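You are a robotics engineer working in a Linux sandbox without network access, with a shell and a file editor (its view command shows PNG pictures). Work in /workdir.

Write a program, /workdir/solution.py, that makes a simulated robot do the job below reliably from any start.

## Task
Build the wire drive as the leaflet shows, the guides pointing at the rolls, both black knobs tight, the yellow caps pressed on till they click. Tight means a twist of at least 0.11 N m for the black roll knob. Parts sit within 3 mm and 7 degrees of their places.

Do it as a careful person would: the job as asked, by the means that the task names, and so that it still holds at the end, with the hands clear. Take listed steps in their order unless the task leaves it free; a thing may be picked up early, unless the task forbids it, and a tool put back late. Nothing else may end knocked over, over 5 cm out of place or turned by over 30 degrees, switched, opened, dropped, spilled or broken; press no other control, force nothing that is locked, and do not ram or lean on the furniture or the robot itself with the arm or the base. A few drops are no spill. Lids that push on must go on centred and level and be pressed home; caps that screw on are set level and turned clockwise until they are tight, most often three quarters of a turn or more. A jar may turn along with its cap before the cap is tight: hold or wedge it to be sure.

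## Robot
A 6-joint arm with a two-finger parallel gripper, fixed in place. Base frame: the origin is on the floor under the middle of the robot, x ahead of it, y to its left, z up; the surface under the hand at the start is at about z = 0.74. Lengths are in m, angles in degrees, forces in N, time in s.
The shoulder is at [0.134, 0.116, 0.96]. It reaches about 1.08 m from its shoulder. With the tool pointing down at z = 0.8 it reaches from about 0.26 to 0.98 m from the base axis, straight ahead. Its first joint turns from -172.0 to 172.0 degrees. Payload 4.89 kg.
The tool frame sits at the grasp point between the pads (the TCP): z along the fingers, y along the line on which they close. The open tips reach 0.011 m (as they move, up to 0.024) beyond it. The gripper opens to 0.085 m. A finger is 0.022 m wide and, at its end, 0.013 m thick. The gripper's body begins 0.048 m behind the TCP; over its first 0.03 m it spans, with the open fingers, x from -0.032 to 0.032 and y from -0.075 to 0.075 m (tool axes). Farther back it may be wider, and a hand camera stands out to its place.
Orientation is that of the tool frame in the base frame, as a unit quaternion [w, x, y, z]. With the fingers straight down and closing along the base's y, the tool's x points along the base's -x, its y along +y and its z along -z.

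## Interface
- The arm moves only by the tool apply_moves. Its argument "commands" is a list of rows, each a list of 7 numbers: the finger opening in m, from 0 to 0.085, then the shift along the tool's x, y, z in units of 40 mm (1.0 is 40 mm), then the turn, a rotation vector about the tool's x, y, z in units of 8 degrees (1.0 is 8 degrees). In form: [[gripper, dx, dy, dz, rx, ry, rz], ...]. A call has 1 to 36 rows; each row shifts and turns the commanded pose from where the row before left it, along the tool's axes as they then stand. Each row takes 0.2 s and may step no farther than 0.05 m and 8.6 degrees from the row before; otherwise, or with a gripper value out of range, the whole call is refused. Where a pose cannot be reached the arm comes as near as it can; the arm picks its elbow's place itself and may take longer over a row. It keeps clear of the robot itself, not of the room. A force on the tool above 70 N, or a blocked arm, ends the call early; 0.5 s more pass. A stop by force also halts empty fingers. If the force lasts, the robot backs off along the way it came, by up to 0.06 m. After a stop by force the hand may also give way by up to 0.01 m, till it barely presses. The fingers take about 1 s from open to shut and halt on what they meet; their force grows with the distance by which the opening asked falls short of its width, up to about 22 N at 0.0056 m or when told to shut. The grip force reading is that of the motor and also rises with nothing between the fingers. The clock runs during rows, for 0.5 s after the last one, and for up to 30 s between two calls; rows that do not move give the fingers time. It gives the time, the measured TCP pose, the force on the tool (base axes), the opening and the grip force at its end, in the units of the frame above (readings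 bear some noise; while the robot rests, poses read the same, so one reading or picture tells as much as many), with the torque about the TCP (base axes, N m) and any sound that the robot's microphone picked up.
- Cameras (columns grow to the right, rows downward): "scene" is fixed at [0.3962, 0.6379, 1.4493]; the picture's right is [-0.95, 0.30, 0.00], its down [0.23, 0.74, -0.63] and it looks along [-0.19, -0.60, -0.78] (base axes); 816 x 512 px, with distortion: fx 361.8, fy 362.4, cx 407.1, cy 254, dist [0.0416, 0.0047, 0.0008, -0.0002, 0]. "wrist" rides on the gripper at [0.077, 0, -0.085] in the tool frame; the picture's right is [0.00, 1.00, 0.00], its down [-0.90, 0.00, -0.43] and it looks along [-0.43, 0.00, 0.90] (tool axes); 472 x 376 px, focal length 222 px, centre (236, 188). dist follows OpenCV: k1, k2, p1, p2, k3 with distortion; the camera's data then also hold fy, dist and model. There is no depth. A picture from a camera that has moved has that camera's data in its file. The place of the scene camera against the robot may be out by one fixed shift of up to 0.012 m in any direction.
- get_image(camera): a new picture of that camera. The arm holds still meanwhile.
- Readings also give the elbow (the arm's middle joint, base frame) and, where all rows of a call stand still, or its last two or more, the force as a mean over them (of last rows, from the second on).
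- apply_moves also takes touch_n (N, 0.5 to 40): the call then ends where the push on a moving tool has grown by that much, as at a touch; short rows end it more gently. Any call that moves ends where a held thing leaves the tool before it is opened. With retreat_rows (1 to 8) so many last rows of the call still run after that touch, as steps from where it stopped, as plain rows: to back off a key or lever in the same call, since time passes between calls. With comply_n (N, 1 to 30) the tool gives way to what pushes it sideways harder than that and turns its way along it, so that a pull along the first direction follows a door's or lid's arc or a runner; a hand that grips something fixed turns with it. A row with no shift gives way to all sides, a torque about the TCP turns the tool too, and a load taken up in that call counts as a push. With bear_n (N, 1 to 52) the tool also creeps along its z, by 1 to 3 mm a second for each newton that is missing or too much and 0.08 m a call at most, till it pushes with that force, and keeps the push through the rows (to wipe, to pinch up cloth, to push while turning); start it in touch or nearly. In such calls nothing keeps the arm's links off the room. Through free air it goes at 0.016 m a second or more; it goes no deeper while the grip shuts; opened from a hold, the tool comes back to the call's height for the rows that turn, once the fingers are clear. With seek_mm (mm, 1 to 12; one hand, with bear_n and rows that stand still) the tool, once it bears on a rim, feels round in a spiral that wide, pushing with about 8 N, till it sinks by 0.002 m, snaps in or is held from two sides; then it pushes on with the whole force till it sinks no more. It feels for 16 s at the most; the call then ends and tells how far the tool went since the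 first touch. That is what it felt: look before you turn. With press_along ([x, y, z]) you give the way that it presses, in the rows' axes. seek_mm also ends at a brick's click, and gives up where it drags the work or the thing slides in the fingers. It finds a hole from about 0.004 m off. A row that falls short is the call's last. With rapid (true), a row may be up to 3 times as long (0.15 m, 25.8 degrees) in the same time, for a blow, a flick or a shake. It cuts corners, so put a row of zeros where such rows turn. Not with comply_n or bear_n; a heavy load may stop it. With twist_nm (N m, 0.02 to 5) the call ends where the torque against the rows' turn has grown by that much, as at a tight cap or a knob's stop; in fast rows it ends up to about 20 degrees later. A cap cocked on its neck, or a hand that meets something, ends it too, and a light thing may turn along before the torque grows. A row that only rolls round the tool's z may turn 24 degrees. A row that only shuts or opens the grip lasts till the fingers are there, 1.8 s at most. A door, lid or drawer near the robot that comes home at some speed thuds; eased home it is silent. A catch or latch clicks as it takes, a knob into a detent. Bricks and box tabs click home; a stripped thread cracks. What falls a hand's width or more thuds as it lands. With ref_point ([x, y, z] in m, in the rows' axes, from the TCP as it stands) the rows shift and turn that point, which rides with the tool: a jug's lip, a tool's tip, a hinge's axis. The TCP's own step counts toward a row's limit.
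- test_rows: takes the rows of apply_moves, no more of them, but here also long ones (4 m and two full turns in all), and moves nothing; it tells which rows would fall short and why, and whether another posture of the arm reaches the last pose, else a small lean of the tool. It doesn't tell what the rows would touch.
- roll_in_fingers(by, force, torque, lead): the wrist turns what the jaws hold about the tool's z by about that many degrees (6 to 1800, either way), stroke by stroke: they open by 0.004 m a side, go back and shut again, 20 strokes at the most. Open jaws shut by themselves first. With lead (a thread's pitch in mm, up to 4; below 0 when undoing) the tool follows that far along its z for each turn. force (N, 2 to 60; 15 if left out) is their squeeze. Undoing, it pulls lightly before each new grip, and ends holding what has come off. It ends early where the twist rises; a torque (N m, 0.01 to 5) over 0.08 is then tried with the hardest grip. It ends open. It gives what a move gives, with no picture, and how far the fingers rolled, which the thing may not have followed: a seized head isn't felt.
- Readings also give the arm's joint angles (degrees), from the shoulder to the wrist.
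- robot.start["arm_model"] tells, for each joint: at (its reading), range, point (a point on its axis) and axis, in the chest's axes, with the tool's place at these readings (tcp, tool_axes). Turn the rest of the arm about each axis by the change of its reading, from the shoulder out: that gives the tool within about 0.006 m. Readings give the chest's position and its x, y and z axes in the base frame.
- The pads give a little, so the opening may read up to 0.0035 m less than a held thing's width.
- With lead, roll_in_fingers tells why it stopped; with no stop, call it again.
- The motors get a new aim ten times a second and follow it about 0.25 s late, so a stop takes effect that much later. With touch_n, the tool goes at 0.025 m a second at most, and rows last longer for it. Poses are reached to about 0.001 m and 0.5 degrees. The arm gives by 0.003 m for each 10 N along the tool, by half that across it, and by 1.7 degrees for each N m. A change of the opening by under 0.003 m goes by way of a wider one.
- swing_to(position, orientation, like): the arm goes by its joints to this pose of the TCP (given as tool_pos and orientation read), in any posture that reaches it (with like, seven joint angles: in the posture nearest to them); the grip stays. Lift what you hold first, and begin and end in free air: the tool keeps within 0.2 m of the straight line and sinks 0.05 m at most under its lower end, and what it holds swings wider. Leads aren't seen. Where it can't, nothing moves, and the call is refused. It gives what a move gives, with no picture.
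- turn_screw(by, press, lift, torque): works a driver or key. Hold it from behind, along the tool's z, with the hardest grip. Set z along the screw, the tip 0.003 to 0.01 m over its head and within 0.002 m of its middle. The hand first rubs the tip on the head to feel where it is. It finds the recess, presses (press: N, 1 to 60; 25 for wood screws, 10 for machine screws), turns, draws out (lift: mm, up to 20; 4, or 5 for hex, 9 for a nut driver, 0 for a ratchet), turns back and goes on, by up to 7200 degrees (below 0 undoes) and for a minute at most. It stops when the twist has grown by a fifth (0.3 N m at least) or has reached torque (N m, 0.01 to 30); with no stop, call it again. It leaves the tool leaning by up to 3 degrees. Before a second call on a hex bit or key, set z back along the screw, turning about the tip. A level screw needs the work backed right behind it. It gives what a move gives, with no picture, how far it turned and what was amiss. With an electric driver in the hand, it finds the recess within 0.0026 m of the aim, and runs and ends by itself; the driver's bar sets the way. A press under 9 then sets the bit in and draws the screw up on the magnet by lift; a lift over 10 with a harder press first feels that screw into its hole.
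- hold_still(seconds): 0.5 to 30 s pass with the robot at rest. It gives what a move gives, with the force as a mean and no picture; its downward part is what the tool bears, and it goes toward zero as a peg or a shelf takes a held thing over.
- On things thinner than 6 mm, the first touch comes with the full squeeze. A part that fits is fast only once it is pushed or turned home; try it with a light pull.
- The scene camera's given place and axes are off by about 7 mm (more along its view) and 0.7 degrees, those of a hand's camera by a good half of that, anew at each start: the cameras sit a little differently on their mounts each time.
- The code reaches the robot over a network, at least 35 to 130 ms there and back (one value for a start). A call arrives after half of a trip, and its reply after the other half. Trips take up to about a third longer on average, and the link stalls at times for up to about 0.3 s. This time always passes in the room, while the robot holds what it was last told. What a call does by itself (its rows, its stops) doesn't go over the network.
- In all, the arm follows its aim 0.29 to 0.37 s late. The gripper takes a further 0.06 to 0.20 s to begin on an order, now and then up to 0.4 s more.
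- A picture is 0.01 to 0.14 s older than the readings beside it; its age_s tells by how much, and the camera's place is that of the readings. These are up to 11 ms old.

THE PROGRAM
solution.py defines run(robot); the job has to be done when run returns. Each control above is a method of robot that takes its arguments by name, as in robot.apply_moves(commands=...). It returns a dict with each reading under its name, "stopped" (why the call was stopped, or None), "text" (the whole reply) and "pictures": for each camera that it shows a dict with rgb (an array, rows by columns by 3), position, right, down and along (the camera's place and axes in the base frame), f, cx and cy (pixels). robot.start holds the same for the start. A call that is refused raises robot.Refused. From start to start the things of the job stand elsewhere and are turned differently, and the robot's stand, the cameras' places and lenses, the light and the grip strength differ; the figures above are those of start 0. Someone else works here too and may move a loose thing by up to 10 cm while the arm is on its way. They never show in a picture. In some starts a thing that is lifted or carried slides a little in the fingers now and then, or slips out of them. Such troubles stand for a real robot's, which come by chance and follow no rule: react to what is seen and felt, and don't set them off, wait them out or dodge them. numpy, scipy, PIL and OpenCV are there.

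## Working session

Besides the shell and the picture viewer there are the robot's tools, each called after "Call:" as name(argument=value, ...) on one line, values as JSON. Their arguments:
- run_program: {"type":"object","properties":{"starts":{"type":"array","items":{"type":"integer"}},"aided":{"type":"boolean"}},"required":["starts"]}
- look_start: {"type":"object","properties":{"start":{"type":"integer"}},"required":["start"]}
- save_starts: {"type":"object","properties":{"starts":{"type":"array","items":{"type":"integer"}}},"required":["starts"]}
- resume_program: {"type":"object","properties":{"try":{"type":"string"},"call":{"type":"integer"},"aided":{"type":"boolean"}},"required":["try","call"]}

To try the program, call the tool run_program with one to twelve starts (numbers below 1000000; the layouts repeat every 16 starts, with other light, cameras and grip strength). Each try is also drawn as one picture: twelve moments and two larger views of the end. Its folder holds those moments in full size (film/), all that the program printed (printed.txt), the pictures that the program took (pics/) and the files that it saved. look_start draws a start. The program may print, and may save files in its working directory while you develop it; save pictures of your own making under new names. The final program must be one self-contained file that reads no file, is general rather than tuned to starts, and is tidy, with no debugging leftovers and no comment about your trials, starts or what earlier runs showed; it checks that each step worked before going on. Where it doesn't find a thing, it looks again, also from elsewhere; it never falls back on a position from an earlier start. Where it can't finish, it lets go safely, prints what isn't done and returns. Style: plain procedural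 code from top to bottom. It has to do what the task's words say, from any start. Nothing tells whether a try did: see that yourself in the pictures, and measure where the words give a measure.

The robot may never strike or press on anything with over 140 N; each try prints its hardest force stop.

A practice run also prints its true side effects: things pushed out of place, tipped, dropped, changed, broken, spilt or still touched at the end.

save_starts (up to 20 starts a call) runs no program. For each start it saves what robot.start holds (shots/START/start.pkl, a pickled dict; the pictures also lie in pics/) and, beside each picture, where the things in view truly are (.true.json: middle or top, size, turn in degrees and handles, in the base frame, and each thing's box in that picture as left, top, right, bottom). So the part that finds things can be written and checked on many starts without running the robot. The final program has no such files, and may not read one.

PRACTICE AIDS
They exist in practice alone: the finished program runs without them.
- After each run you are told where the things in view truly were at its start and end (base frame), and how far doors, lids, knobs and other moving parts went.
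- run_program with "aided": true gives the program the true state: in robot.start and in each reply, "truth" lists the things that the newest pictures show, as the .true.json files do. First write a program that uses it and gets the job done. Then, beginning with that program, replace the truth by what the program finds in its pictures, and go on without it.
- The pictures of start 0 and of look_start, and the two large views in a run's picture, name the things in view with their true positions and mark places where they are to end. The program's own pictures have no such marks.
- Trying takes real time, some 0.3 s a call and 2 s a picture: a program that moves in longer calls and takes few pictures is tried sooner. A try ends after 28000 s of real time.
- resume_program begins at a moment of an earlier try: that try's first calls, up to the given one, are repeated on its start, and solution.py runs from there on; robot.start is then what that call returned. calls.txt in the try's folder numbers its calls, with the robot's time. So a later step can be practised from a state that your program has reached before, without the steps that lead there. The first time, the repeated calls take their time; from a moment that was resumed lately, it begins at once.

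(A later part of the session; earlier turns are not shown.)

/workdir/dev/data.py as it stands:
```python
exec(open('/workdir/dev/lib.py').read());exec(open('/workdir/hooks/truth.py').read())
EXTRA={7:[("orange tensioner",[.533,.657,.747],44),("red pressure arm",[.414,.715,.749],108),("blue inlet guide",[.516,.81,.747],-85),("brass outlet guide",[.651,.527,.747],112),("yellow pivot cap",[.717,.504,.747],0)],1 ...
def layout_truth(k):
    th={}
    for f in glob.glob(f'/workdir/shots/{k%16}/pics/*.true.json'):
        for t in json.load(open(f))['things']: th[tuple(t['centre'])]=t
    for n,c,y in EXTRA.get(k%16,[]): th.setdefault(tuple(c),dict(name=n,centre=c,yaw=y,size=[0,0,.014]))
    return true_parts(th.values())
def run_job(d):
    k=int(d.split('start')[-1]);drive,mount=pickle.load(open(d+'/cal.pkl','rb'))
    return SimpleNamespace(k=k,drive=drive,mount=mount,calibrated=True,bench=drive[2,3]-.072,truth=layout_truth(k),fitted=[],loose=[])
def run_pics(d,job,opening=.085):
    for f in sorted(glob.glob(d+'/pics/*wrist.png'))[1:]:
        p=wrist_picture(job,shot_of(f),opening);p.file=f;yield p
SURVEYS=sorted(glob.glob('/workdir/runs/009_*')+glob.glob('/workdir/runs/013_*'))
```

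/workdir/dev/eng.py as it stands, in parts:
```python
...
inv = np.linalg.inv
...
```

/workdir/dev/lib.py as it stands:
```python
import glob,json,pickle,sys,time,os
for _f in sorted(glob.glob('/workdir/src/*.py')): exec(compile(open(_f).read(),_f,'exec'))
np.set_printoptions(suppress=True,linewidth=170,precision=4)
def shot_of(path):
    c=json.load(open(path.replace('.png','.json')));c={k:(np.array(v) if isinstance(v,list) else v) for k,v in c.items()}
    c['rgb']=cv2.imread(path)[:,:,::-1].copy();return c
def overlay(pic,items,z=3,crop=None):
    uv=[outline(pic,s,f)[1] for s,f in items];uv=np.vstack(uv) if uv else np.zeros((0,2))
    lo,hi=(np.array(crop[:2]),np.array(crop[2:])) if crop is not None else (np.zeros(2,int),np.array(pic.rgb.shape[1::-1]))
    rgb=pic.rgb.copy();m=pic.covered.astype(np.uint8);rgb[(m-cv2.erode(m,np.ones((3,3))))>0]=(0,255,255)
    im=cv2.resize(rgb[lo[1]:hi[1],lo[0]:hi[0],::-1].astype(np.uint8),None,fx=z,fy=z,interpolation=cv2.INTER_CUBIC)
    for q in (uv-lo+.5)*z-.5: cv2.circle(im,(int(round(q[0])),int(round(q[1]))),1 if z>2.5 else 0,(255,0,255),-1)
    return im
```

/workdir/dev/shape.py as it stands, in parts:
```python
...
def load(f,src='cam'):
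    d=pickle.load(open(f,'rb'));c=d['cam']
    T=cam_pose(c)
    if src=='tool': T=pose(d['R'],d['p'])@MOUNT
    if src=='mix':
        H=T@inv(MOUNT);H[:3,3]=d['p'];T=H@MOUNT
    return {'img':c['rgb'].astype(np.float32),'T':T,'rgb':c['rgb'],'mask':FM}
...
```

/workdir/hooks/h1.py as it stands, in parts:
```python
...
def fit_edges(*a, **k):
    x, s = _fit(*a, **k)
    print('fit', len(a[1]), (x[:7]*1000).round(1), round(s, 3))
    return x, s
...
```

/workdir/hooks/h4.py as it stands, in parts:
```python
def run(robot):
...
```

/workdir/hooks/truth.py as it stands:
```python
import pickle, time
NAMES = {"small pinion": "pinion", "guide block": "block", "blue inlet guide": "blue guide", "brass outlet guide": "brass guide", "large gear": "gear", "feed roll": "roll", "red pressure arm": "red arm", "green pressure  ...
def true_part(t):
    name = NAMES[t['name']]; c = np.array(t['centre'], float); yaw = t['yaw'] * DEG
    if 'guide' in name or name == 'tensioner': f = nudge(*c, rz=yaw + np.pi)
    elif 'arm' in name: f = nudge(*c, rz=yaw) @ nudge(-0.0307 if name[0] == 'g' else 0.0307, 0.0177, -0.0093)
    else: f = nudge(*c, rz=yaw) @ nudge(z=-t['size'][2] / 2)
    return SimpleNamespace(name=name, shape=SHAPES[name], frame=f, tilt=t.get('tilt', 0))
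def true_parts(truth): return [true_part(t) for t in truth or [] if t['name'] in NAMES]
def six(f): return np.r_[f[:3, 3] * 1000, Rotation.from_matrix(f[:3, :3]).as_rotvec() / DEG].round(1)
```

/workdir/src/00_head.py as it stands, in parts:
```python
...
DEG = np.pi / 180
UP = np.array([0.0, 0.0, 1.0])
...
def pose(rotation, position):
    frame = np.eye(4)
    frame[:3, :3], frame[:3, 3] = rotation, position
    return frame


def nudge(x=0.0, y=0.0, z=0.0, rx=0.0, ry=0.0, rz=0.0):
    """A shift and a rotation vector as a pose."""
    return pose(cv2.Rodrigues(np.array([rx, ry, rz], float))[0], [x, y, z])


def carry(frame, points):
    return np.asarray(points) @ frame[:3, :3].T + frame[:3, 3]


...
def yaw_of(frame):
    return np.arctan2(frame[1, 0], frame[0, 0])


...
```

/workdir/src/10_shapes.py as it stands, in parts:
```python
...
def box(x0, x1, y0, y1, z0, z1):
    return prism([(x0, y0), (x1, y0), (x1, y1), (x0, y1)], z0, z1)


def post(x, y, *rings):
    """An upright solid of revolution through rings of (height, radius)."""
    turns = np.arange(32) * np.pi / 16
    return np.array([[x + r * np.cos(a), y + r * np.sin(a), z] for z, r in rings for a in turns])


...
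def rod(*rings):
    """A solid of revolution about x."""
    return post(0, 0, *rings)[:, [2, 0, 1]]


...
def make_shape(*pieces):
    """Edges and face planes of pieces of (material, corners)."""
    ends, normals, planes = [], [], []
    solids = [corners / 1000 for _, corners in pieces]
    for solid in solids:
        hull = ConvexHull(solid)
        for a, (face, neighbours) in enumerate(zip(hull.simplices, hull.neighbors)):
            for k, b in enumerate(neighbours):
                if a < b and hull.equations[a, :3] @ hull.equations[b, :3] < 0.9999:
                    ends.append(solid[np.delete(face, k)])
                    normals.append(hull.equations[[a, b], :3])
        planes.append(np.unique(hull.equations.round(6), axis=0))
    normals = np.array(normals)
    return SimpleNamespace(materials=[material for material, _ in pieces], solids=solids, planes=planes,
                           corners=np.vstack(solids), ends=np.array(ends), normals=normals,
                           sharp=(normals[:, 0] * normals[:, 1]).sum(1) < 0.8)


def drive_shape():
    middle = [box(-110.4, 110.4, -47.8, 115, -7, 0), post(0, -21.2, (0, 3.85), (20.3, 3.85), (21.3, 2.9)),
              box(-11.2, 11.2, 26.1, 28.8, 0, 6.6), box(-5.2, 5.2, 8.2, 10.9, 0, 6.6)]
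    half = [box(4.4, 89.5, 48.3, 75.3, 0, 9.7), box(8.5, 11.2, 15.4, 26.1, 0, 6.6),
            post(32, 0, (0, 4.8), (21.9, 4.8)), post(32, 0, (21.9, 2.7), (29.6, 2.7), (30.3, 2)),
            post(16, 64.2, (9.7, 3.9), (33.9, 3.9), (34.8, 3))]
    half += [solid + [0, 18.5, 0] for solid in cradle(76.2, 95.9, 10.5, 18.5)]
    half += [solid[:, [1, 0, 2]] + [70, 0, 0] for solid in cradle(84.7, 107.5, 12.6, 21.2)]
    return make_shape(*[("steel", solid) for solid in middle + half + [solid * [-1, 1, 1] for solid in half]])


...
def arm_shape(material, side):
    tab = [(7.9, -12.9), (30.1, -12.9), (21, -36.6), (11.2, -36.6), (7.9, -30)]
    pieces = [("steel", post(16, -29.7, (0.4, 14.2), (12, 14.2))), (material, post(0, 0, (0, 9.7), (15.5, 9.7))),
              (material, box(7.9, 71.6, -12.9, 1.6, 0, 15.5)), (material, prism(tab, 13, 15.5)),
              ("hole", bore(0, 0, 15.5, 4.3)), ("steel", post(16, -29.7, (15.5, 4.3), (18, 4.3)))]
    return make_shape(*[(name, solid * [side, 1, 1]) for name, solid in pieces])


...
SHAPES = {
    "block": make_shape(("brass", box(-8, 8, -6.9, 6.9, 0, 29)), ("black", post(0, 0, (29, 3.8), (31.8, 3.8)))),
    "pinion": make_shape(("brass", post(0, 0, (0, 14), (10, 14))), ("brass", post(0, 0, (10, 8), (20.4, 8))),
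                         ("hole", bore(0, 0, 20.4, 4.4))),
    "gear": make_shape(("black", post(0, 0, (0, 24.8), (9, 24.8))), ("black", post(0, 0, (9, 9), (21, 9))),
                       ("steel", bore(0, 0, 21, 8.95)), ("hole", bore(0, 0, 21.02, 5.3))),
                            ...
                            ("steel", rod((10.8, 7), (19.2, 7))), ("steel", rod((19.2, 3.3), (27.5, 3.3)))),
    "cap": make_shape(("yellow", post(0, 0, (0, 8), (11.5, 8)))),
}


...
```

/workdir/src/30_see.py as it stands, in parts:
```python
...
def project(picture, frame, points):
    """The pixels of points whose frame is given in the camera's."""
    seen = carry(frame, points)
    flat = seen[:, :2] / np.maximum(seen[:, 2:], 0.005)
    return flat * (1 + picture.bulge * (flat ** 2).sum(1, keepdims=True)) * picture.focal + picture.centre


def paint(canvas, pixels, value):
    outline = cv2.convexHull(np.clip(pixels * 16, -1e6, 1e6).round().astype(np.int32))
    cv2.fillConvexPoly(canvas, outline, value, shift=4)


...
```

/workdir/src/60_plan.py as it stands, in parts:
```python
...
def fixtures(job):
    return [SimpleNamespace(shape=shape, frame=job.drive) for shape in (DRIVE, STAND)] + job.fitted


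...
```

```bash
cd /workdir; cat > src/50_parts.py <<'EOF'
# ---------------------------------------------------------------- finding the parts

# Each material's shades: their share, then the means and spreads of their three tones, all in hundredths.
SHADES = {
    "wood": [(85, -2, 0, 0, 10, 2, 3), (6, 20, -6, 5, 20, 3, 4), (9, -30, 1, -1, 20, 3, 4)],
    "steel": [(13, -50, 2, -1, 18, 5, 6), (19, -17, -5, 8, 18, 4, 4), (68, 30, -10, 16, 23, 4, 5)],
    "black": [(25, -110, 1, 0, 50, 5, 8), (75, -80, -7, 13, 35, 4, 4)],
    "brass": [(30, -89, 20, -61, 25, 6, 18), (32, -55, 10, -43, 20, 5, 13), (20, -13, 4, -33, 20, 4, 12),
              (18, 18, -6, -12, 20, 5, 14)],
    "blue": [(100, -31, -44, 60, 28, 12, 14)],
    "red": [(23, -91, 76, -1, 28, 20, 8), (77, -26, 62, 9, 16, 18, 5)],
    "green": [(49, -59, -75, -33, 35, 17, 8), (51, -16, -56, -20, 14, 12, 6)],
    "orange": [(36, -41, 44, -45, 30, 8, 13), (64, -9, 28, -28, 16, 11, 10)],
    "yellow": [(27, -56, 9, -74, 20, 4, 19), (41, -1, 2, -67, 15, 3, 13), (32, 4, -5, -40, 12, 4, 17)],
}
# The ways that each part can lie: the turn (degrees about x and y) from upright, and the range of yaws that differ.
RESTS = {
    "block": [(0, 0, 180), (0, 90, 360), (90, 0, 360)],
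    "pinion": [(0, 0, 1), (0, 180, 1), (0, 90, 360), (0, 120, 360)],
    "gear": [(0, 0, 1), (0, 180, 1), (0, 90, 360), (0, 142, 360)],
    "roll": [(0, 0, 1), (0, 90, 180)],
    "knob": [(0, 0, 1), (0, 90, 180)],
    "cap": [(0, 0, 1), (0, 90, 180)],
    "red arm": [(0, 0, 360), (180, 0, 360), (-90, 0, 360)],
    "green arm": [(0, 0, 360), (180, 0, 360), (-90, 0, 360)],
    "blue guide": [(0, 0, 360)], "brass guide": [(0, 0, 360)], "tensioner": [(0, 0, 360)],
    "dog hole": [(0, 0, 1)],
}
BORDER = 120


def tones_of(picture):
    """Each pixel's brightness, redness and blueness against those of the wood round about."""
    logs = np.log(cv2.GaussianBlur(picture.rgb, (0, 0), 0.6) + 10)
    tones = logs @ np.float32([[1 / 3, 1, 0], [1 / 3, -1, -1], [1 / 3, 0, 1]])
    usual, leeway = np.float32([5.0, 0.13, -0.21]), [0.7, 0.1, 0.14]
    for _ in range(2):
        wood = (np.abs(tones - usual) < leeway).all(2) & ~picture.covered
        sums = np.dstack([tones * wood[..., None], wood]).astype(np.float32)
        overall = sums.mean((0, 1)) + np.float32([5.0, 0.13, -0.21, 1]) / 1000
        sums = cv2.blur(cv2.blur(sums, (61, 61)), (61, 61)) + 0.01 * overall
        usual, leeway = sums[..., :3] / sums[..., 3:], [0.4, 0.05, 0.08]
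    return tones - usual


def material_odds(picture):
    """For each material, how much more (up to 1) or less (down to -1) each pixel looks like it than like wood."""
    tones, likelihoods = 100 * tones_of(picture), {}
    for material, shades in SHADES.items():
        likelihoods[material] = sum(
            shade[0] / shade[4:].prod() * (1 + (((tones - shade[1:4]) / shade[4:]) ** 2).sum(2) / 12) ** -7.5
            for shade in np.float32(shades))
    floor = 0.05 * sum(likelihoods.values()) + 1e-8
    odds = {material: np.log((likelihood + floor) / (likelihoods["wood"] + floor)) / 3 * ~picture.covered
            for material, likelihood in likelihoods.items()}
    odds["any"] = np.max([value for material, value in odds.items() if material != "wood"], axis=0)
    odds["hole"], odds["seen"] = 0.5 * np.maximum(odds["any"], 0), ~picture.covered
    return {material: np.pad(np.float32(value), BORDER) for material, value in odds.items()}


def cover(picture, things):
    """Marks the pixels that these things take up."""
    covered = np.zeros(picture.covered.shape, np.uint8)
    for thing in things:
        for solid in thing.shape.solids:
            paint(covered, project(picture, inv(picture.camera) @ thing.frame, solid), 1)
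    picture.covered = picture.covered | (cv2.dilate(covered, np.ones((5, 5), np.uint8)) > 0)


def at_height(picture, pixel, height):
    """The point at this height that a pixel shows."""
    ray = picture.camera[:3, :3] @ [*(pixel - picture.centre) / picture.focal, 1]
    return picture.camera[:3, 3] + ray * (height - picture.camera[2, 3]) / min(ray[2], -0.05)


def stencil(picture, shape, frame):
    """A small map of which solid (counted from 1) shows where, and the place of its corner in the padded odds."""
    pixels = [project(picture, inv(picture.camera) @ frame, solid) + BORDER for solid in shape.solids]
    corner = np.floor(np.vstack(pixels).min(0)).astype(int) - 5
    size = np.ceil(np.vstack(pixels).max(0)).astype(int) - corner + 6
    solids = np.zeros(np.minimum(size[::-1], 400), np.uint8)
    toward = picture.camera[:3, 3] - frame[:3, 3]
    for k in np.argsort([carry(frame, solid.mean(0)) @ (toward / norm(toward) + 2 * UP) for solid in shape.solids]):
        paint(solids, pixels[k] - corner, int(k) + 1)
    return solids, corner


def match(picture, odds, name, frame, reach):
    """Shifts a part over the bench by up to reach pixels, to where its materials fit best, and rates the fit."""
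    shape = SHAPES[name]
    solids, corner = stencil(picture, shape, frame)
    (x0, y0), (x1, y1) = corner - reach, corner + solids.shape[::-1] + reach
    if min(x0, y0) < 0 or y1 > odds["any"].shape[0] or x1 > odds["any"].shape[1]:
        return None
    materials = np.array(["wood"] + shape.materials)[solids]
    scores = sum(cv2.matchTemplate(odds[material][y0:y1, x0:x1], np.float32(materials == material), cv2.TM_CCORR)
                 for material in set(shape.materials))
    _, score, _, (x, y) = cv2.minMaxLoc(scores)
    window = np.s_[y0 + y:y0 + y + solids.shape[0], x0 + x:x0 + x + solids.shape[1]]
    inside, seen = np.uint8(solids > 0), odds["seen"][window]
    rim = cv2.dilate(inside, np.ones((9, 9), np.uint8)) - cv2.dilate(inside, np.ones((3, 3), np.uint8))
    middle = carry(frame, shape.corners.mean(0))
    pixel = project(picture, inv(picture.camera), middle[None])[0] + [x - reach, y - reach]
    return SimpleNamespace(name=name, shape=shape, frame=nudge(*at_height(picture, pixel, middle[2]) - middle) @ frame,
                           score=score, seen=(seen * inside).sum() / inside.sum(),
                           fill=score / ((seen * inside).sum() + 1),
                           clutter=(rim * (odds["any"][window] > 0.4)).sum() / ((seen * rim).sum() + 1))


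def lying(name, rest, yaw, point):
    """The frame of a part that lies in this way with its middle over a point."""
    frame = nudge(rz=yaw) @ nudge(rx=rest[0] * DEG, ry=rest[1] * DEG)
    corners = carry(frame, SHAPES[name].corners)
    return nudge(*point - [*(corners.max(0) + corners.min(0))[:2] / 2, corners[:, 2].min()]) @ frame


def sharpen(picture, part):
    """Refines a resting part's place by its edges."""
    first = part.frame

    def frame_for(x):
        return nudge(*first[:3, 3] + [x[0], x[1], 0], rz=x[2]) @ pose(first[:3, :3], 0)

    x, part.support = fit_edges(part.shape, [picture], lambda _, x: inv(picture.camera) @ frame_for(x),
                                [0.002, 0.002, 0.1])
    part.frame = frame_for(x)


def identify(picture, odds, blob, bench):
    """The part, lying in any way, that best explains a blob of pixels."""
    rows, columns = np.nonzero(blob)
    middle = at_height(picture, np.array([columns.min() + columns.max(), rows.min() + rows.max()]) / 2, bench + 0.009)
    scale = picture.focal / carry(inv(picture.camera), middle)[2]
    shares = {material: (value[rows + BORDER, columns + BORDER] > 0.5).sum() for material, value in odds.items()}
    found = []
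    for name, rests in RESTS.items():
        size = np.ptp(SHAPES[name].corners, axis=0)
        if max(shares[material] for material in SHAPES[name].materials[:2]) < 0.12 * size.max() * size.min() * scale ** 2:
            continue
        reach = int(max(0.005 * scale, (max(np.ptp(rows), np.ptp(columns)) - 0.7 * size.max() * scale) / 2)) + 2
        for rest in rests:
            for yaw in np.arange(0, rest[2], 12) * DEG:
                part = match(picture, odds, name, lying(name, rest, yaw, middle * [1, 1, 0] + bench * UP), min(reach, 40))
                if part:
                    part.rest = rest
                    found.append(part)
    return max(found, key=lambda part: part.score * (1 if part.rest[:2] == (0, 0) else 0.93), default=None)


def find_parts(job, picture):
    """All parts that the picture shows on the bench."""
    cover(picture, fixtures(job))
    odds = material_odds(picture)
    foreign = cv2.morphologyEx(np.uint8(odds["any"] > 0.4), cv2.MORPH_OPEN, np.ones((2, 2), np.uint8))
    foreign = cv2.morphologyEx(foreign, cv2.MORPH_CLOSE, np.ones((5, 5), np.uint8))[BORDER:-BORDER, BORDER:-BORDER]
    count, blobs, sizes, middles = cv2.connectedComponentsWithStats(foreign)
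    parts = []
    for k in range(1, count):
        middle = at_height(picture, middles[k], job.bench)
        u, v, _ = carry(inv(job.drive), middle)
        area = sizes[k, 4] * (carry(inv(picture.camera), middle)[2] / picture.focal) ** 2
        if not (abs(u) < 0.68 and -0.25 < v < 0.42 and 0.00008 < area < 0.008 and sizes[k, 4] > 20):
            continue
        part = identify(picture, odds, blobs == k, job.bench)
        if part:
            sharpen(picture, part)
            parts.append(part)
    return parts


EOF
python3 - <<'EOF'
s=open('src/10_shapes.py').read()
s=s.replace('''    "cap": make_shape(("yellow", post(0, 0, (0, 8), (11.5, 8)))),
''','''    "cap": make_shape(("yellow", post(0, 0, (0, 8), (11.5, 8)))),
    "dog hole": make_shape(("black", post(0, 0, (0, 9.5), (0.3, 9.5)))),
''')
open('src/10_shapes.py','w').write(s)
EOF
cat > dev/t8.py <<'EOF'
exec(open('/workdir/dev/data.py').read())
rows=[];t0=time.process_time();n=0
for d in SURVEYS[int(sys.argv[1])::2]:
    job=run_job(d)
    for pic in run_pics(d,job):
        n+=1
        for p in find_parts(job,pic):
            c=carry(p.frame,p.shape.corners.mean(0))
            t=min(job.truth,key=lambda t:norm(carry(t.frame,t.shape.corners.mean(0))-c))
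            e=norm(carry(t.frame,t.shape.corners.mean(0))-c);per=RESTS[t.name][0][2]
            dy=0 if per==1 else abs((yaw_of(p.frame)-yaw_of(t.frame))/DEG+per/2)%per-per/2 if 0 else abs(((yaw_of(p.frame)-yaw_of(t.frame))/DEG+per/2)%per-per/2)
            px=project(pic,inv(pic.camera),c[None])[0]
            rows.append(dict(k=job.k,file=pic.file,name=p.name,rest=p.rest[:2],true=t.name if e<.03 else None,tid=[i for i,q in enumerate(job.truth) if q is t][0],e=e*1000,dy=dy,fill=p.fill,seen=p.seen,clutter=p.clutter,support=p.support,px=px,uv=carry(inv(job.drive),c)[:2],dist=norm(c-pic.camera[:3,3])))
print('cpu/pic',(time.process_time()-t0)/n)
pickle.dump(rows,open(f'v/det{sys.argv[1]}.pkl','wb'))
EOF
export OMP_NUM_THREADS=1; python3 dev/t8.py 0 & python3 dev/t8.py 1; wait
```

```text
Still running in the background as job /tmp/bash_jobs.1000/c212f2020c3b (pid 2627).
```

```bash
cd /workdir; kill -- -$(cat /tmp/bash_jobs.1000/c212f2020c3b/pid); cat > dev/prof.py <<'EOF'
exec(open('/workdir/dev/data.py').read())
import cProfile,pstats
d=SURVEYS[3];job=run_job(d);pics=list(run_pics(d,job))[6:9]
cProfile.run('r=[find_parts(job,p) for p in pics]','/tmp/p');pstats.Stats('/tmp/p').sort_stats('tottime').print_stats(10)
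print([len(x) for x in r])
EOF
OMP_NUM_THREADS=1 timeout 300 python3 dev/prof.py | tail -22 | cut -c1-150
```

```text
Mon Dec 21 08:39:00 2026    /tmp/p

         2587786 function calls in 24.523 seconds

   Ordered by: internal time
   List reduced from 161 to 10 due to restriction <10>

   ncalls  tottime  percall  cumtime  percall filename:lineno(function)
    14283    8.933    0.001    8.933    0.001 {matchTemplate}
     6058    1.674    0.000   21.136    0.003 /workdir/src/50_parts.py:88(match)
   126035    1.545    0.000    1.545    0.000 {method 'reduce' of 'numpy.ufunc' objects}
     6058    1.217    0.000    6.897    0.001 /workdir/src/50_parts.py:76(stencil)
    30815    1.059    0.000    1.790    0.000 /workdir/src/30_see.py:11(project)
    66884    0.902    0.000    0.925    0.000 /workdir/src/00_head.py:34(carry)
    20341    0.576    0.000    9.509    0.000 /workdir/src/50_parts.py:96(<genexpr>)
    24932    0.436    0.000    0.436    0.000 {Rodrigues}
       93    0.384    0.004    0.695    0.007 /workdir/src/50_parts.py:50(<genexpr>)


[7, 10, 11]
```

```bash
cd /workdir; python3 - <<'EOF'
s=open('src/50_parts.py').read()
a=s.index("def stencil(");b=s.index("def lying(")
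s=s[:a]+'''def stencil(picture, shape, frame):
    """A small map of which material shows where, counted from 1, and the place of its corner in the padded odds."""
    pixels = project(picture, inv(picture.camera) @ frame, shape.corners) + BORDER
    corner = np.floor(pixels.min(0)).astype(int) - 5
    labels = np.zeros(np.minimum(np.ceil(pixels.max(0)).astype(int) - corner + 6, 400)[::-1], np.uint8)
    pieces = np.split(pixels - corner, shape.splits)
    toward = picture.camera[:3, 3] - frame[:3, 3]
    for k in np.argsort(carry(frame, shape.middles) @ (toward / norm(toward) + 2 * UP)):
        paint(labels, pieces[k], shape.materials.index(shape.materials[k]) + 1)
    return labels, corner


def match(picture, odds, name, frame, reach):
    """Shifts a part over the bench by up to reach pixels, to where its materials fit best, and rates the fit."""
    shape = SHAPES[name]
    part = SimpleNamespace(name=name, shape=shape, frame=frame, score=-np.inf, seen=0, fill=0, clutter=1)
    labels, corner = stencil(picture, shape, frame)
    (x0, y0), (x1, y1) = corner - reach, corner + labels.shape[::-1] + reach
    if min(x0, y0) < 0 or y1 > odds["any"].shape[0] or x1 > odds["any"].shape[1]:
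        return part
    scores = sum(cv2.matchTemplate(odds[material][y0:y1, x0:x1],
                                   np.float32(labels == shape.materials.index(material) + 1), cv2.TM_CCORR)
                 for material in set(shape.materials))
    _, part.score, _, (x, y) = cv2.minMaxLoc(scores)
    window = np.s_[y0 + y:y0 + y + labels.shape[0], x0 + x:x0 + x + labels.shape[1]]
    inside, seen = np.uint8(labels > 0), odds["seen"][window]
    rim = cv2.dilate(inside, np.ones((9, 9), np.uint8)) - cv2.dilate(inside, np.ones((3, 3), np.uint8))
    part.seen, part.fill = (seen * inside).sum() / inside.sum(), part.score / ((seen * inside).sum() + 1)
    part.clutter = (rim * (odds["any"][window] > 0.4)).sum() / ((seen * rim).sum() + 1)
    pixel = project(picture, inv(picture.camera), middle_of(part)[None])[0] + [x - reach, y - reach]
    part.frame = nudge(*at_height(picture, pixel, middle_of(part)[2]) - middle_of(part)) @ frame
    return part


'''+s[b:]
a=s.index("def identify(");b=s.index("def find_parts(")
s=s[:a]+'''def best_lying(picture, odds, name, rest, point, reach):
    """The best match of a part that lies in this way near the point, over all yaws."""
    def trial(yaw):
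        return match(picture, odds, name, lying(name, rest, yaw * DEG, point), reach), yaw

    trials = sorted(map(trial, range(0, rest[2], 24)), key=lambda each: -each[0].score)
    if len(trials) > 1:
        trials += [trial(yaw + change) for _, yaw in trials[:2] for change in (-8, 8)]
    part = max(trials, key=lambda each: each[0].score)[0]
    part.upright = rest[:2] == (0, 0)
    return part


def identify(picture, odds, blob, bench):
    """The part that best explains a blob of pixels: upright if that fits well, or else lying in any way."""
    rows, columns = np.nonzero(blob)
    middle = at_height(picture, np.array([columns.min() + columns.max(), rows.min() + rows.max()]) / 2, bench + 0.009)
    scale = picture.focal / carry(inv(picture.camera), middle)[2]
    evidence = {material: value[rows + BORDER, columns + BORDER] for material, value in odds.items()}
    found = []
    for upright in (True, False):
        for name, rests in RESTS.items():
            size = np.ptp(SHAPES[name].corners, axis=0) * scale
            likeness = evidence[SHAPES[name].materials[0]]
            share = ((likeness > 0.4) & (likeness > evidence["any"] - 0.25)).sum() / size[:2].prod()
            if 0.08 < share < 5 and len(rows) > 0.2 * size[:2].prod():
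                reach = int(np.clip((max(np.ptp(rows), np.ptp(columns)) - 0.7 * size.max()) / 2, 0.005 * scale, 30)) + 2
                found += [best_lying(picture, odds, name, rest, middle * [1, 1, 0] + bench * UP, reach)
                          for rest in (rests[:1] if upright else rests[1:])]
        best = max(found, key=lambda part: part.score * (1 if part.upright else 0.93), default=None)
        if best is None or best.fill > 0.75 and best.clutter < 0.05:
            break
    return best


'''+s[b:]
s=s.replace("def lying(",'''def middle_of(part):
    return carry(part.frame, part.shape.middle)


def lying(''')
open('src/50_parts.py','w').write(s)
s=open('src/10_shapes.py').read()
a=s.index("    return SimpleNamespace(materials");b=s.index("def drive_shape")
s=s[:a]+'''    corners = np.vstack(solids)
    return SimpleNamespace(materials=[material for material, _ in pieces], solids=solids, planes=planes,
                           corners=corners, splits=np.cumsum([len(solid) for solid in solids])[:-1],
                           middle=(corners.min(0) + corners.max(0)) / 2, middles=[solid.mean(0) for solid in solids],
                           ends=np.array(ends), normals=normals, sharp=(normals[:, 0] * normals[:, 1]).sum(1) < 0.8)


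'''+s[b:]
s=s.replace('''[("steel", post(16, -29.7, (0.4, 14.2), (12, 14.2))), (material, post(0, 0, (0, 9.7), (15.5, 9.7))),''','''[(material, post(0, 0, (0, 9.7), (15.5, 9.7))), ("steel", post(16, -29.7, (0.4, 14.2), (12, 14.2))),''')
open('src/10_shapes.py','w').write(s)
EOF
sed -i "s/rest=p.rest\[:2\]/rest=p.upright/; s/p.shape.corners.mean(0)/p.shape.middle/; s/t.shape.corners.mean(0)/t.shape.middle/g" dev/t8.py
OMP_NUM_THREADS=1 timeout 300 python3 dev/prof.py | tail -20 | cut -c1-150
```

```text
         449719 function calls in 5.521 seconds

   Ordered by: internal time
   List reduced from 172 to 10 due to restriction <10>

   ncalls  tottime  percall  cumtime  percall filename:lineno(function)
     2774    1.405    0.001    1.405    0.001 {matchTemplate}
    23761    0.645    0.000    0.645    0.000 {method 'reduce' of 'numpy.ufunc' objects}
       93    0.419    0.005    0.758    0.008 /workdir/src/50_parts.py:50(<genexpr>)
     1450    0.320    0.000    3.247    0.002 /workdir/src/50_parts.py:88(match)
    11164    0.158    0.000    0.170    0.000 /workdir/src/00_head.py:34(carry)
     3794    0.158    0.000    0.265    0.000 /workdir/src/30_see.py:11(project)
     1450    0.152    0.000    0.809    0.001 /workdir/src/50_parts.py:76(stencil)
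     6475    0.109    0.000    0.109    0.000 {Rodrigues}
        3    0.103    0.034    0.235    0.078 /workdir/src/50_parts.py:32(tones_of)


[7, 10, 10]
```

```bash
cd /workdir; export OMP_NUM_THREADS=1; sed -i '1a cv2.setNumThreads(1)' dev/data.py; (timeout 560 python3 dev/t8.py 0 & timeout 560 python3 dev/t8.py 1; wait); cat > dev/t9.py <<'EOF'
import pickle,numpy as np,collections,cv2
R=pickle.load(open('/workdir/v/det0.pkl','rb'))+pickle.load(open('/workdir/v/det1.pkl','rb'))
good=lambda r:r['true']==r['name'] and r['rest'] and r['e']<5 and r['dy']<12
ok=lambda r:r['seen']>.7 and r['fill']>.4 and r['clutter']<.3 and r['name']!='dog hole'
print(len(R),'good',sum(map(good,R)),'accepted good',sum(good(r) and ok(r) for r in R),'accepted bad',sum(ok(r) and not good(r) for r in R))
for n in sorted({r['name'] for r in R}):
    g=[r for r in R if r['name']==n and good(r) and r['seen']>.9]
    if g: print(f"{n:12}",len(g),*[f"{k} {np.percentile([r[k] for r in g],q).round(2)}" for k,q in(('fill',[1,10,50]),('clutter',[50,90,99]),('support',[1,10,50]),('e',[50,95]),('dy',[50,95]))])
bad=[r for r in R if ok(r) and not good(r)]
tiles=[]
for r in bad[:70]:
    im=cv2.copyMakeBorder(cv2.imread(r['file']),40,40,40,40,0);x,y=np.clip(r['px'].astype(int),0,[471,375]);t=cv2.resize(im[y+5:y+75,x+5:x+75],(180,180),interpolation=cv2.INTER_CUBIC)
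    for i,s in enumerate([f"{r['name']}{'' if r['rest'] else '*'}/{r['true']}",f"f{r['fill']:.2f} c{r['clutter']:.2f} s{r['support']:.2f} v{r['seen']:.1f}",f"e{r['e']:.0f} dy{r['dy']:.0f} d{r['dist']:.2f} {r['uv'][0]:.2f},{r['uv'][1]:.2f}"]):
        for c,w in((0,3),((255,255,255),1)): cv2.putText(t,s,(1,[11,163,176][i]),0,.38,c,w)
    tiles.append(t)
tiles+=[tiles[0]*0]*(-len(tiles)%10)
cv2.imwrite('/workdir/v/a.png',np.vstack([np.hstack(tiles[i:i+10]) for i in range(0,len(tiles),10)]))
c=collections.Counter((r['k'],r['tid']) for r in R if good(r) and ok(r));print('parts seen',len(c),'once only',sum(v==1 for v in c.values()))
EOF
python3 dev/t9.py
```

```text
cpu/pic 1.9892733474159292
cpu/pic 2.0802497093951615
2144 good 1210 accepted good 1075 accepted bad 170
block        48 fill [0.08 0.48 0.67] clutter [0.   0.   0.09] support [0.47 0.55 0.69] e [1.29 2.34] dy [2.94 8.2 ]
blue guide   79 fill [0.81 0.88 0.94] clutter [0.04 0.11 0.16] support [0.45 0.52 0.64] e [1.15 2.55] dy [0.51 1.41]
brass guide  77 fill [0.27 0.48 0.72] clutter [0.   0.   0.03] support [0.41 0.5  0.62] e [1.67 2.93] dy [0.59 2.44]
cap          140 fill [0.52 0.71 0.82] clutter [0.   0.   0.02] support [0.51 0.58 0.67] e [1.53 3.21] dy [0. 0.]
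gear         133 fill [0.43 0.58 0.72] clutter [0.   0.   0.01] support [0.44 0.53 0.65] e [1.4  3.14] dy [0. 0.]
green arm    76 fill [0.71 0.78 0.85] clutter [0.   0.03 0.07] support [0.47 0.56 0.64] e [1.38 2.46] dy [0.35 1.09]
knob         107 fill [0.56 0.68 0.79] clutter [0.   0.   0.06] support [0.54 0.59 0.67] e [1.31 3.22] dy [0. 0.]
pinion       44 fill [0.74 0.78 0.83] clutter [0.   0.02 0.08] support [0.43 0.47 0.55] e [1.22 2.2 ] dy [0. 0.]
red arm      70 fill [0.72 0.78 0.85] clutter [0.01 0.05 0.11] support [0.47 0.54 0.65] e [0.98 2.65] dy [0.25 1.04]
roll         105 fill [0.17 0.24 0.52] clutter [0.   0.   0.07] support [0.45 0.56 0.73] e [1.29 3.19] dy [0. 0.]
tensioner    124 fill [0.24 0.46 0.64] clutter [0.   0.02 0.04] support [0.31 0.39 0.5 ] e [1.67 3.74] dy [1.45 5.87]
parts seen 230 once only 19
```

View /workdir/v/a.png

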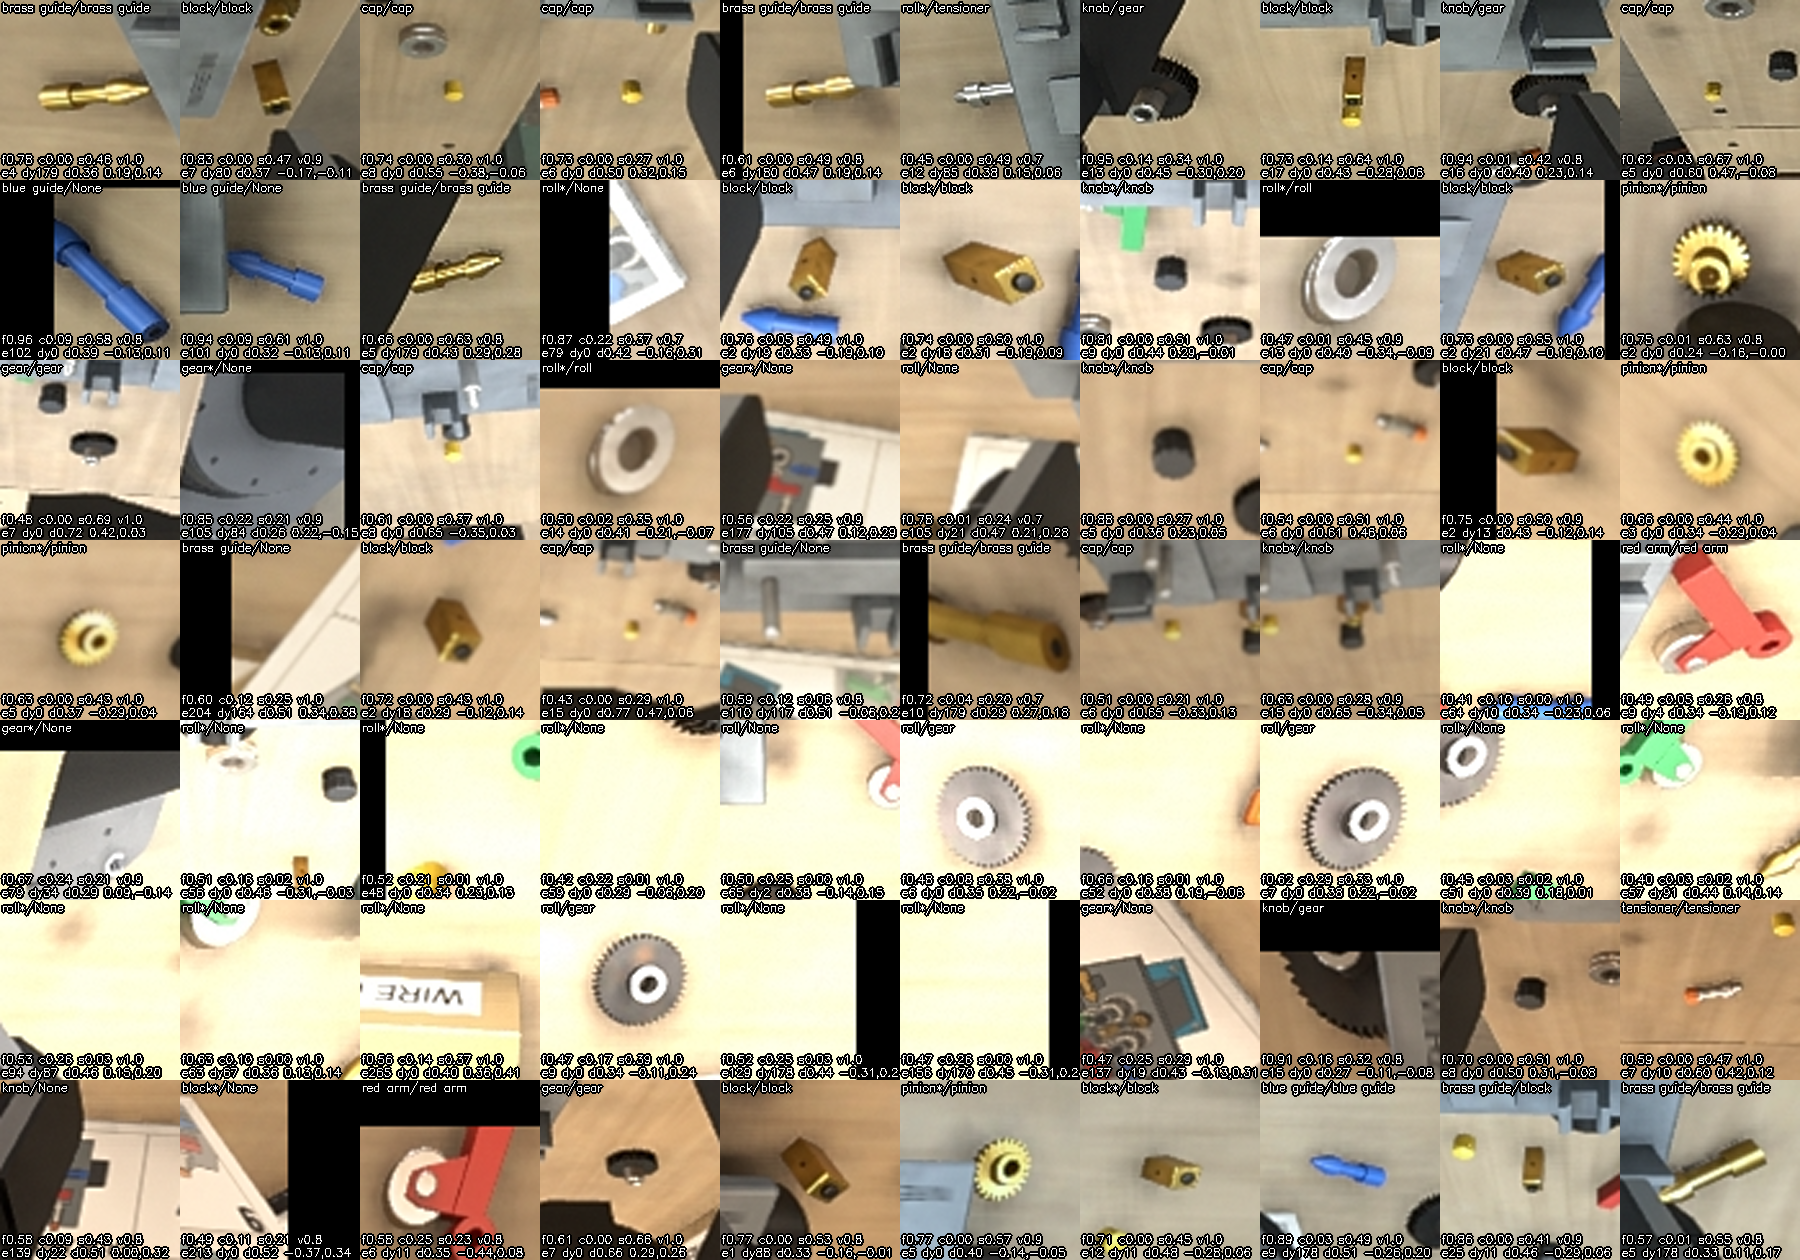

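```bash
cd /workdir; python3 - <<'EOF'
import cv2,glob,numpy as np
best=[]
for d in sorted(glob.glob('runs/009_*')+glob.glob('runs/013_*')):
    fs=sorted(glob.glob(d+'/pics/*wrist.png'))[1:]
    m=[np.percentile(cv2.imread(f)[:220,:,1],80) for f in fs];sat=[(cv2.imread(f)[:220,:,2]>250).mean() for f in fs]
    print(d[-7:],np.array(m).astype(int),round(max(sat),2));best.append((max(sat),fs))
fs=max(best)[1]
cv2.imwrite('v/a.png',np.vstack([np.hstack([cv2.imread(fs[i]) for i in r]) for r in ((0,2,7,8),(9,10,12,16))]))
EOF
```

```text
_start0 [154 150 143 131 151 141 152 144 154 156 158] 0.01
_start4 [184 189 184 184 178 181 176 181 187 177 183] 0.01
_start8 [168 170 161 161 171 163 154 174 175 166 170] 0.0
start17 [159 160 167 150 163 160 160 149 158 159 165 178 163 161 157 162 162] 0.01
start18 [206 192 202 200 219 210 206 238 215 199 225 230 183 195 201 230 212] 0.35
start19 [170 188 182 175 188 179 168 172 193 186 187 179 186 199 179 169 170] 0.1
start22 [178 186 189 184 198 183 171 193 181 191 196 191 160 184 187 186 151] 0.07
start23 [219 211 240 225 225 248 238 228 249 255 233 223 198 207 231 240 234] 0.67
start25 [255 255 255 255 255 255 255 255 255 255 255 255 255 255 255 255 255] 0.91
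start26 [169 174 153 158 158 163 146 166 162 164 178 170 169 162 165 171 158] 0.01
start27 [139 148 152 150 143 134 143 151 155 165 151 147 154 140 163 151 144] 0.01
start28 [154 148 152 150 166 156 144 161 144 153 157 141 122 153 147 156 154] 0.0
start29 [182 179 172 174 179 178 177 193 169 178 183 180 167 167 177 189 177] 0.0
start30 [136 123 123 120 129 112 121 118 128 124 137 127 127 125 126 121 121] 0.01
start31 [156 155 150 152 150 139 131 159 160 149 154 164 149 137 162 154 143] 0.0
```

View /workdir/v/a.png

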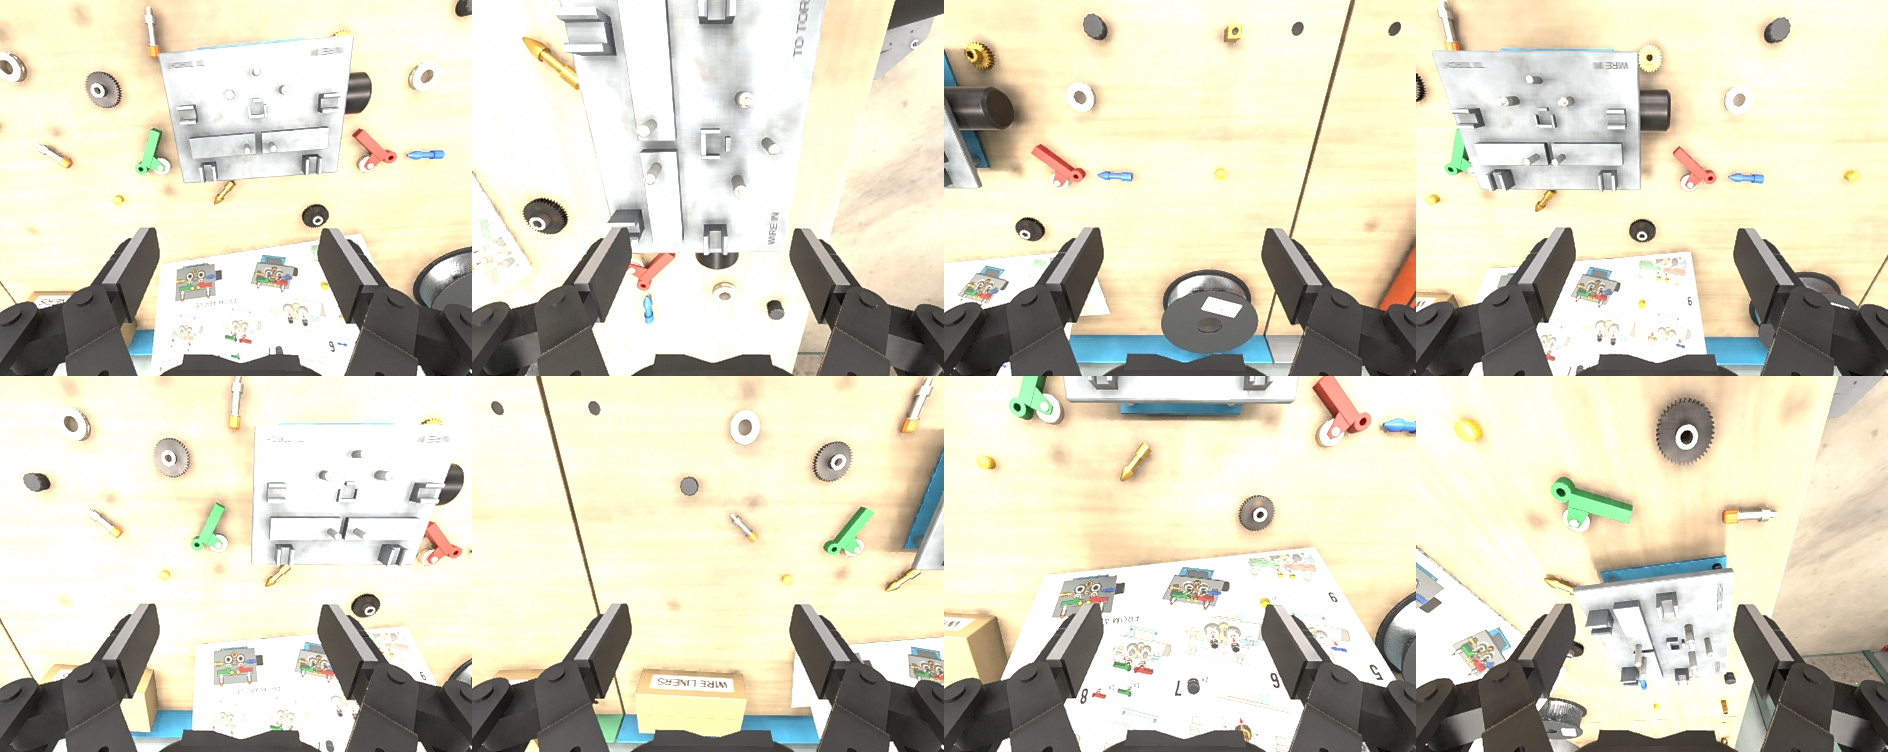

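```bash
cd /workdir; cat > dev/t10.py <<'EOF'
exec(open('/workdir/dev/data.py').read())
def cyl(u0,u1,v,z,r): return rod((u0,r),(u1,r))+[0,v,z]
S=make_shape(("blue",box(-100,100,-48,115,-72,-66)),("black",cyl(-148,-60,18,-38,26)),("steel",box(-60,60,-40,60,-66,-7)))
ims=[]
for d in (SURVEYS[3],SURVEYS[9]):
    job=run_job(d);P=list(run_pics(d,job))
    ims.append(np.hstack([overlay(P[i],[(S,inv(P[i].camera)@job.drive)],2,(90,60,390,330)) for i in (14,15,16)]))
    if len(ims)==1: ims.append(np.hstack([overlay(P[i],[(S,inv(P[i].camera)@job.drive)],2,c) for i,c in ((7,(0,0,300,270)),(10,(172,0,472,270)),(12,(90,0,390,270)))]))
cv2.imwrite('v/a.png',np.vstack(ims))
EOF
OMP_NUM_THREADS=1 python3 dev/t10.py
```

```text
(no output)
```

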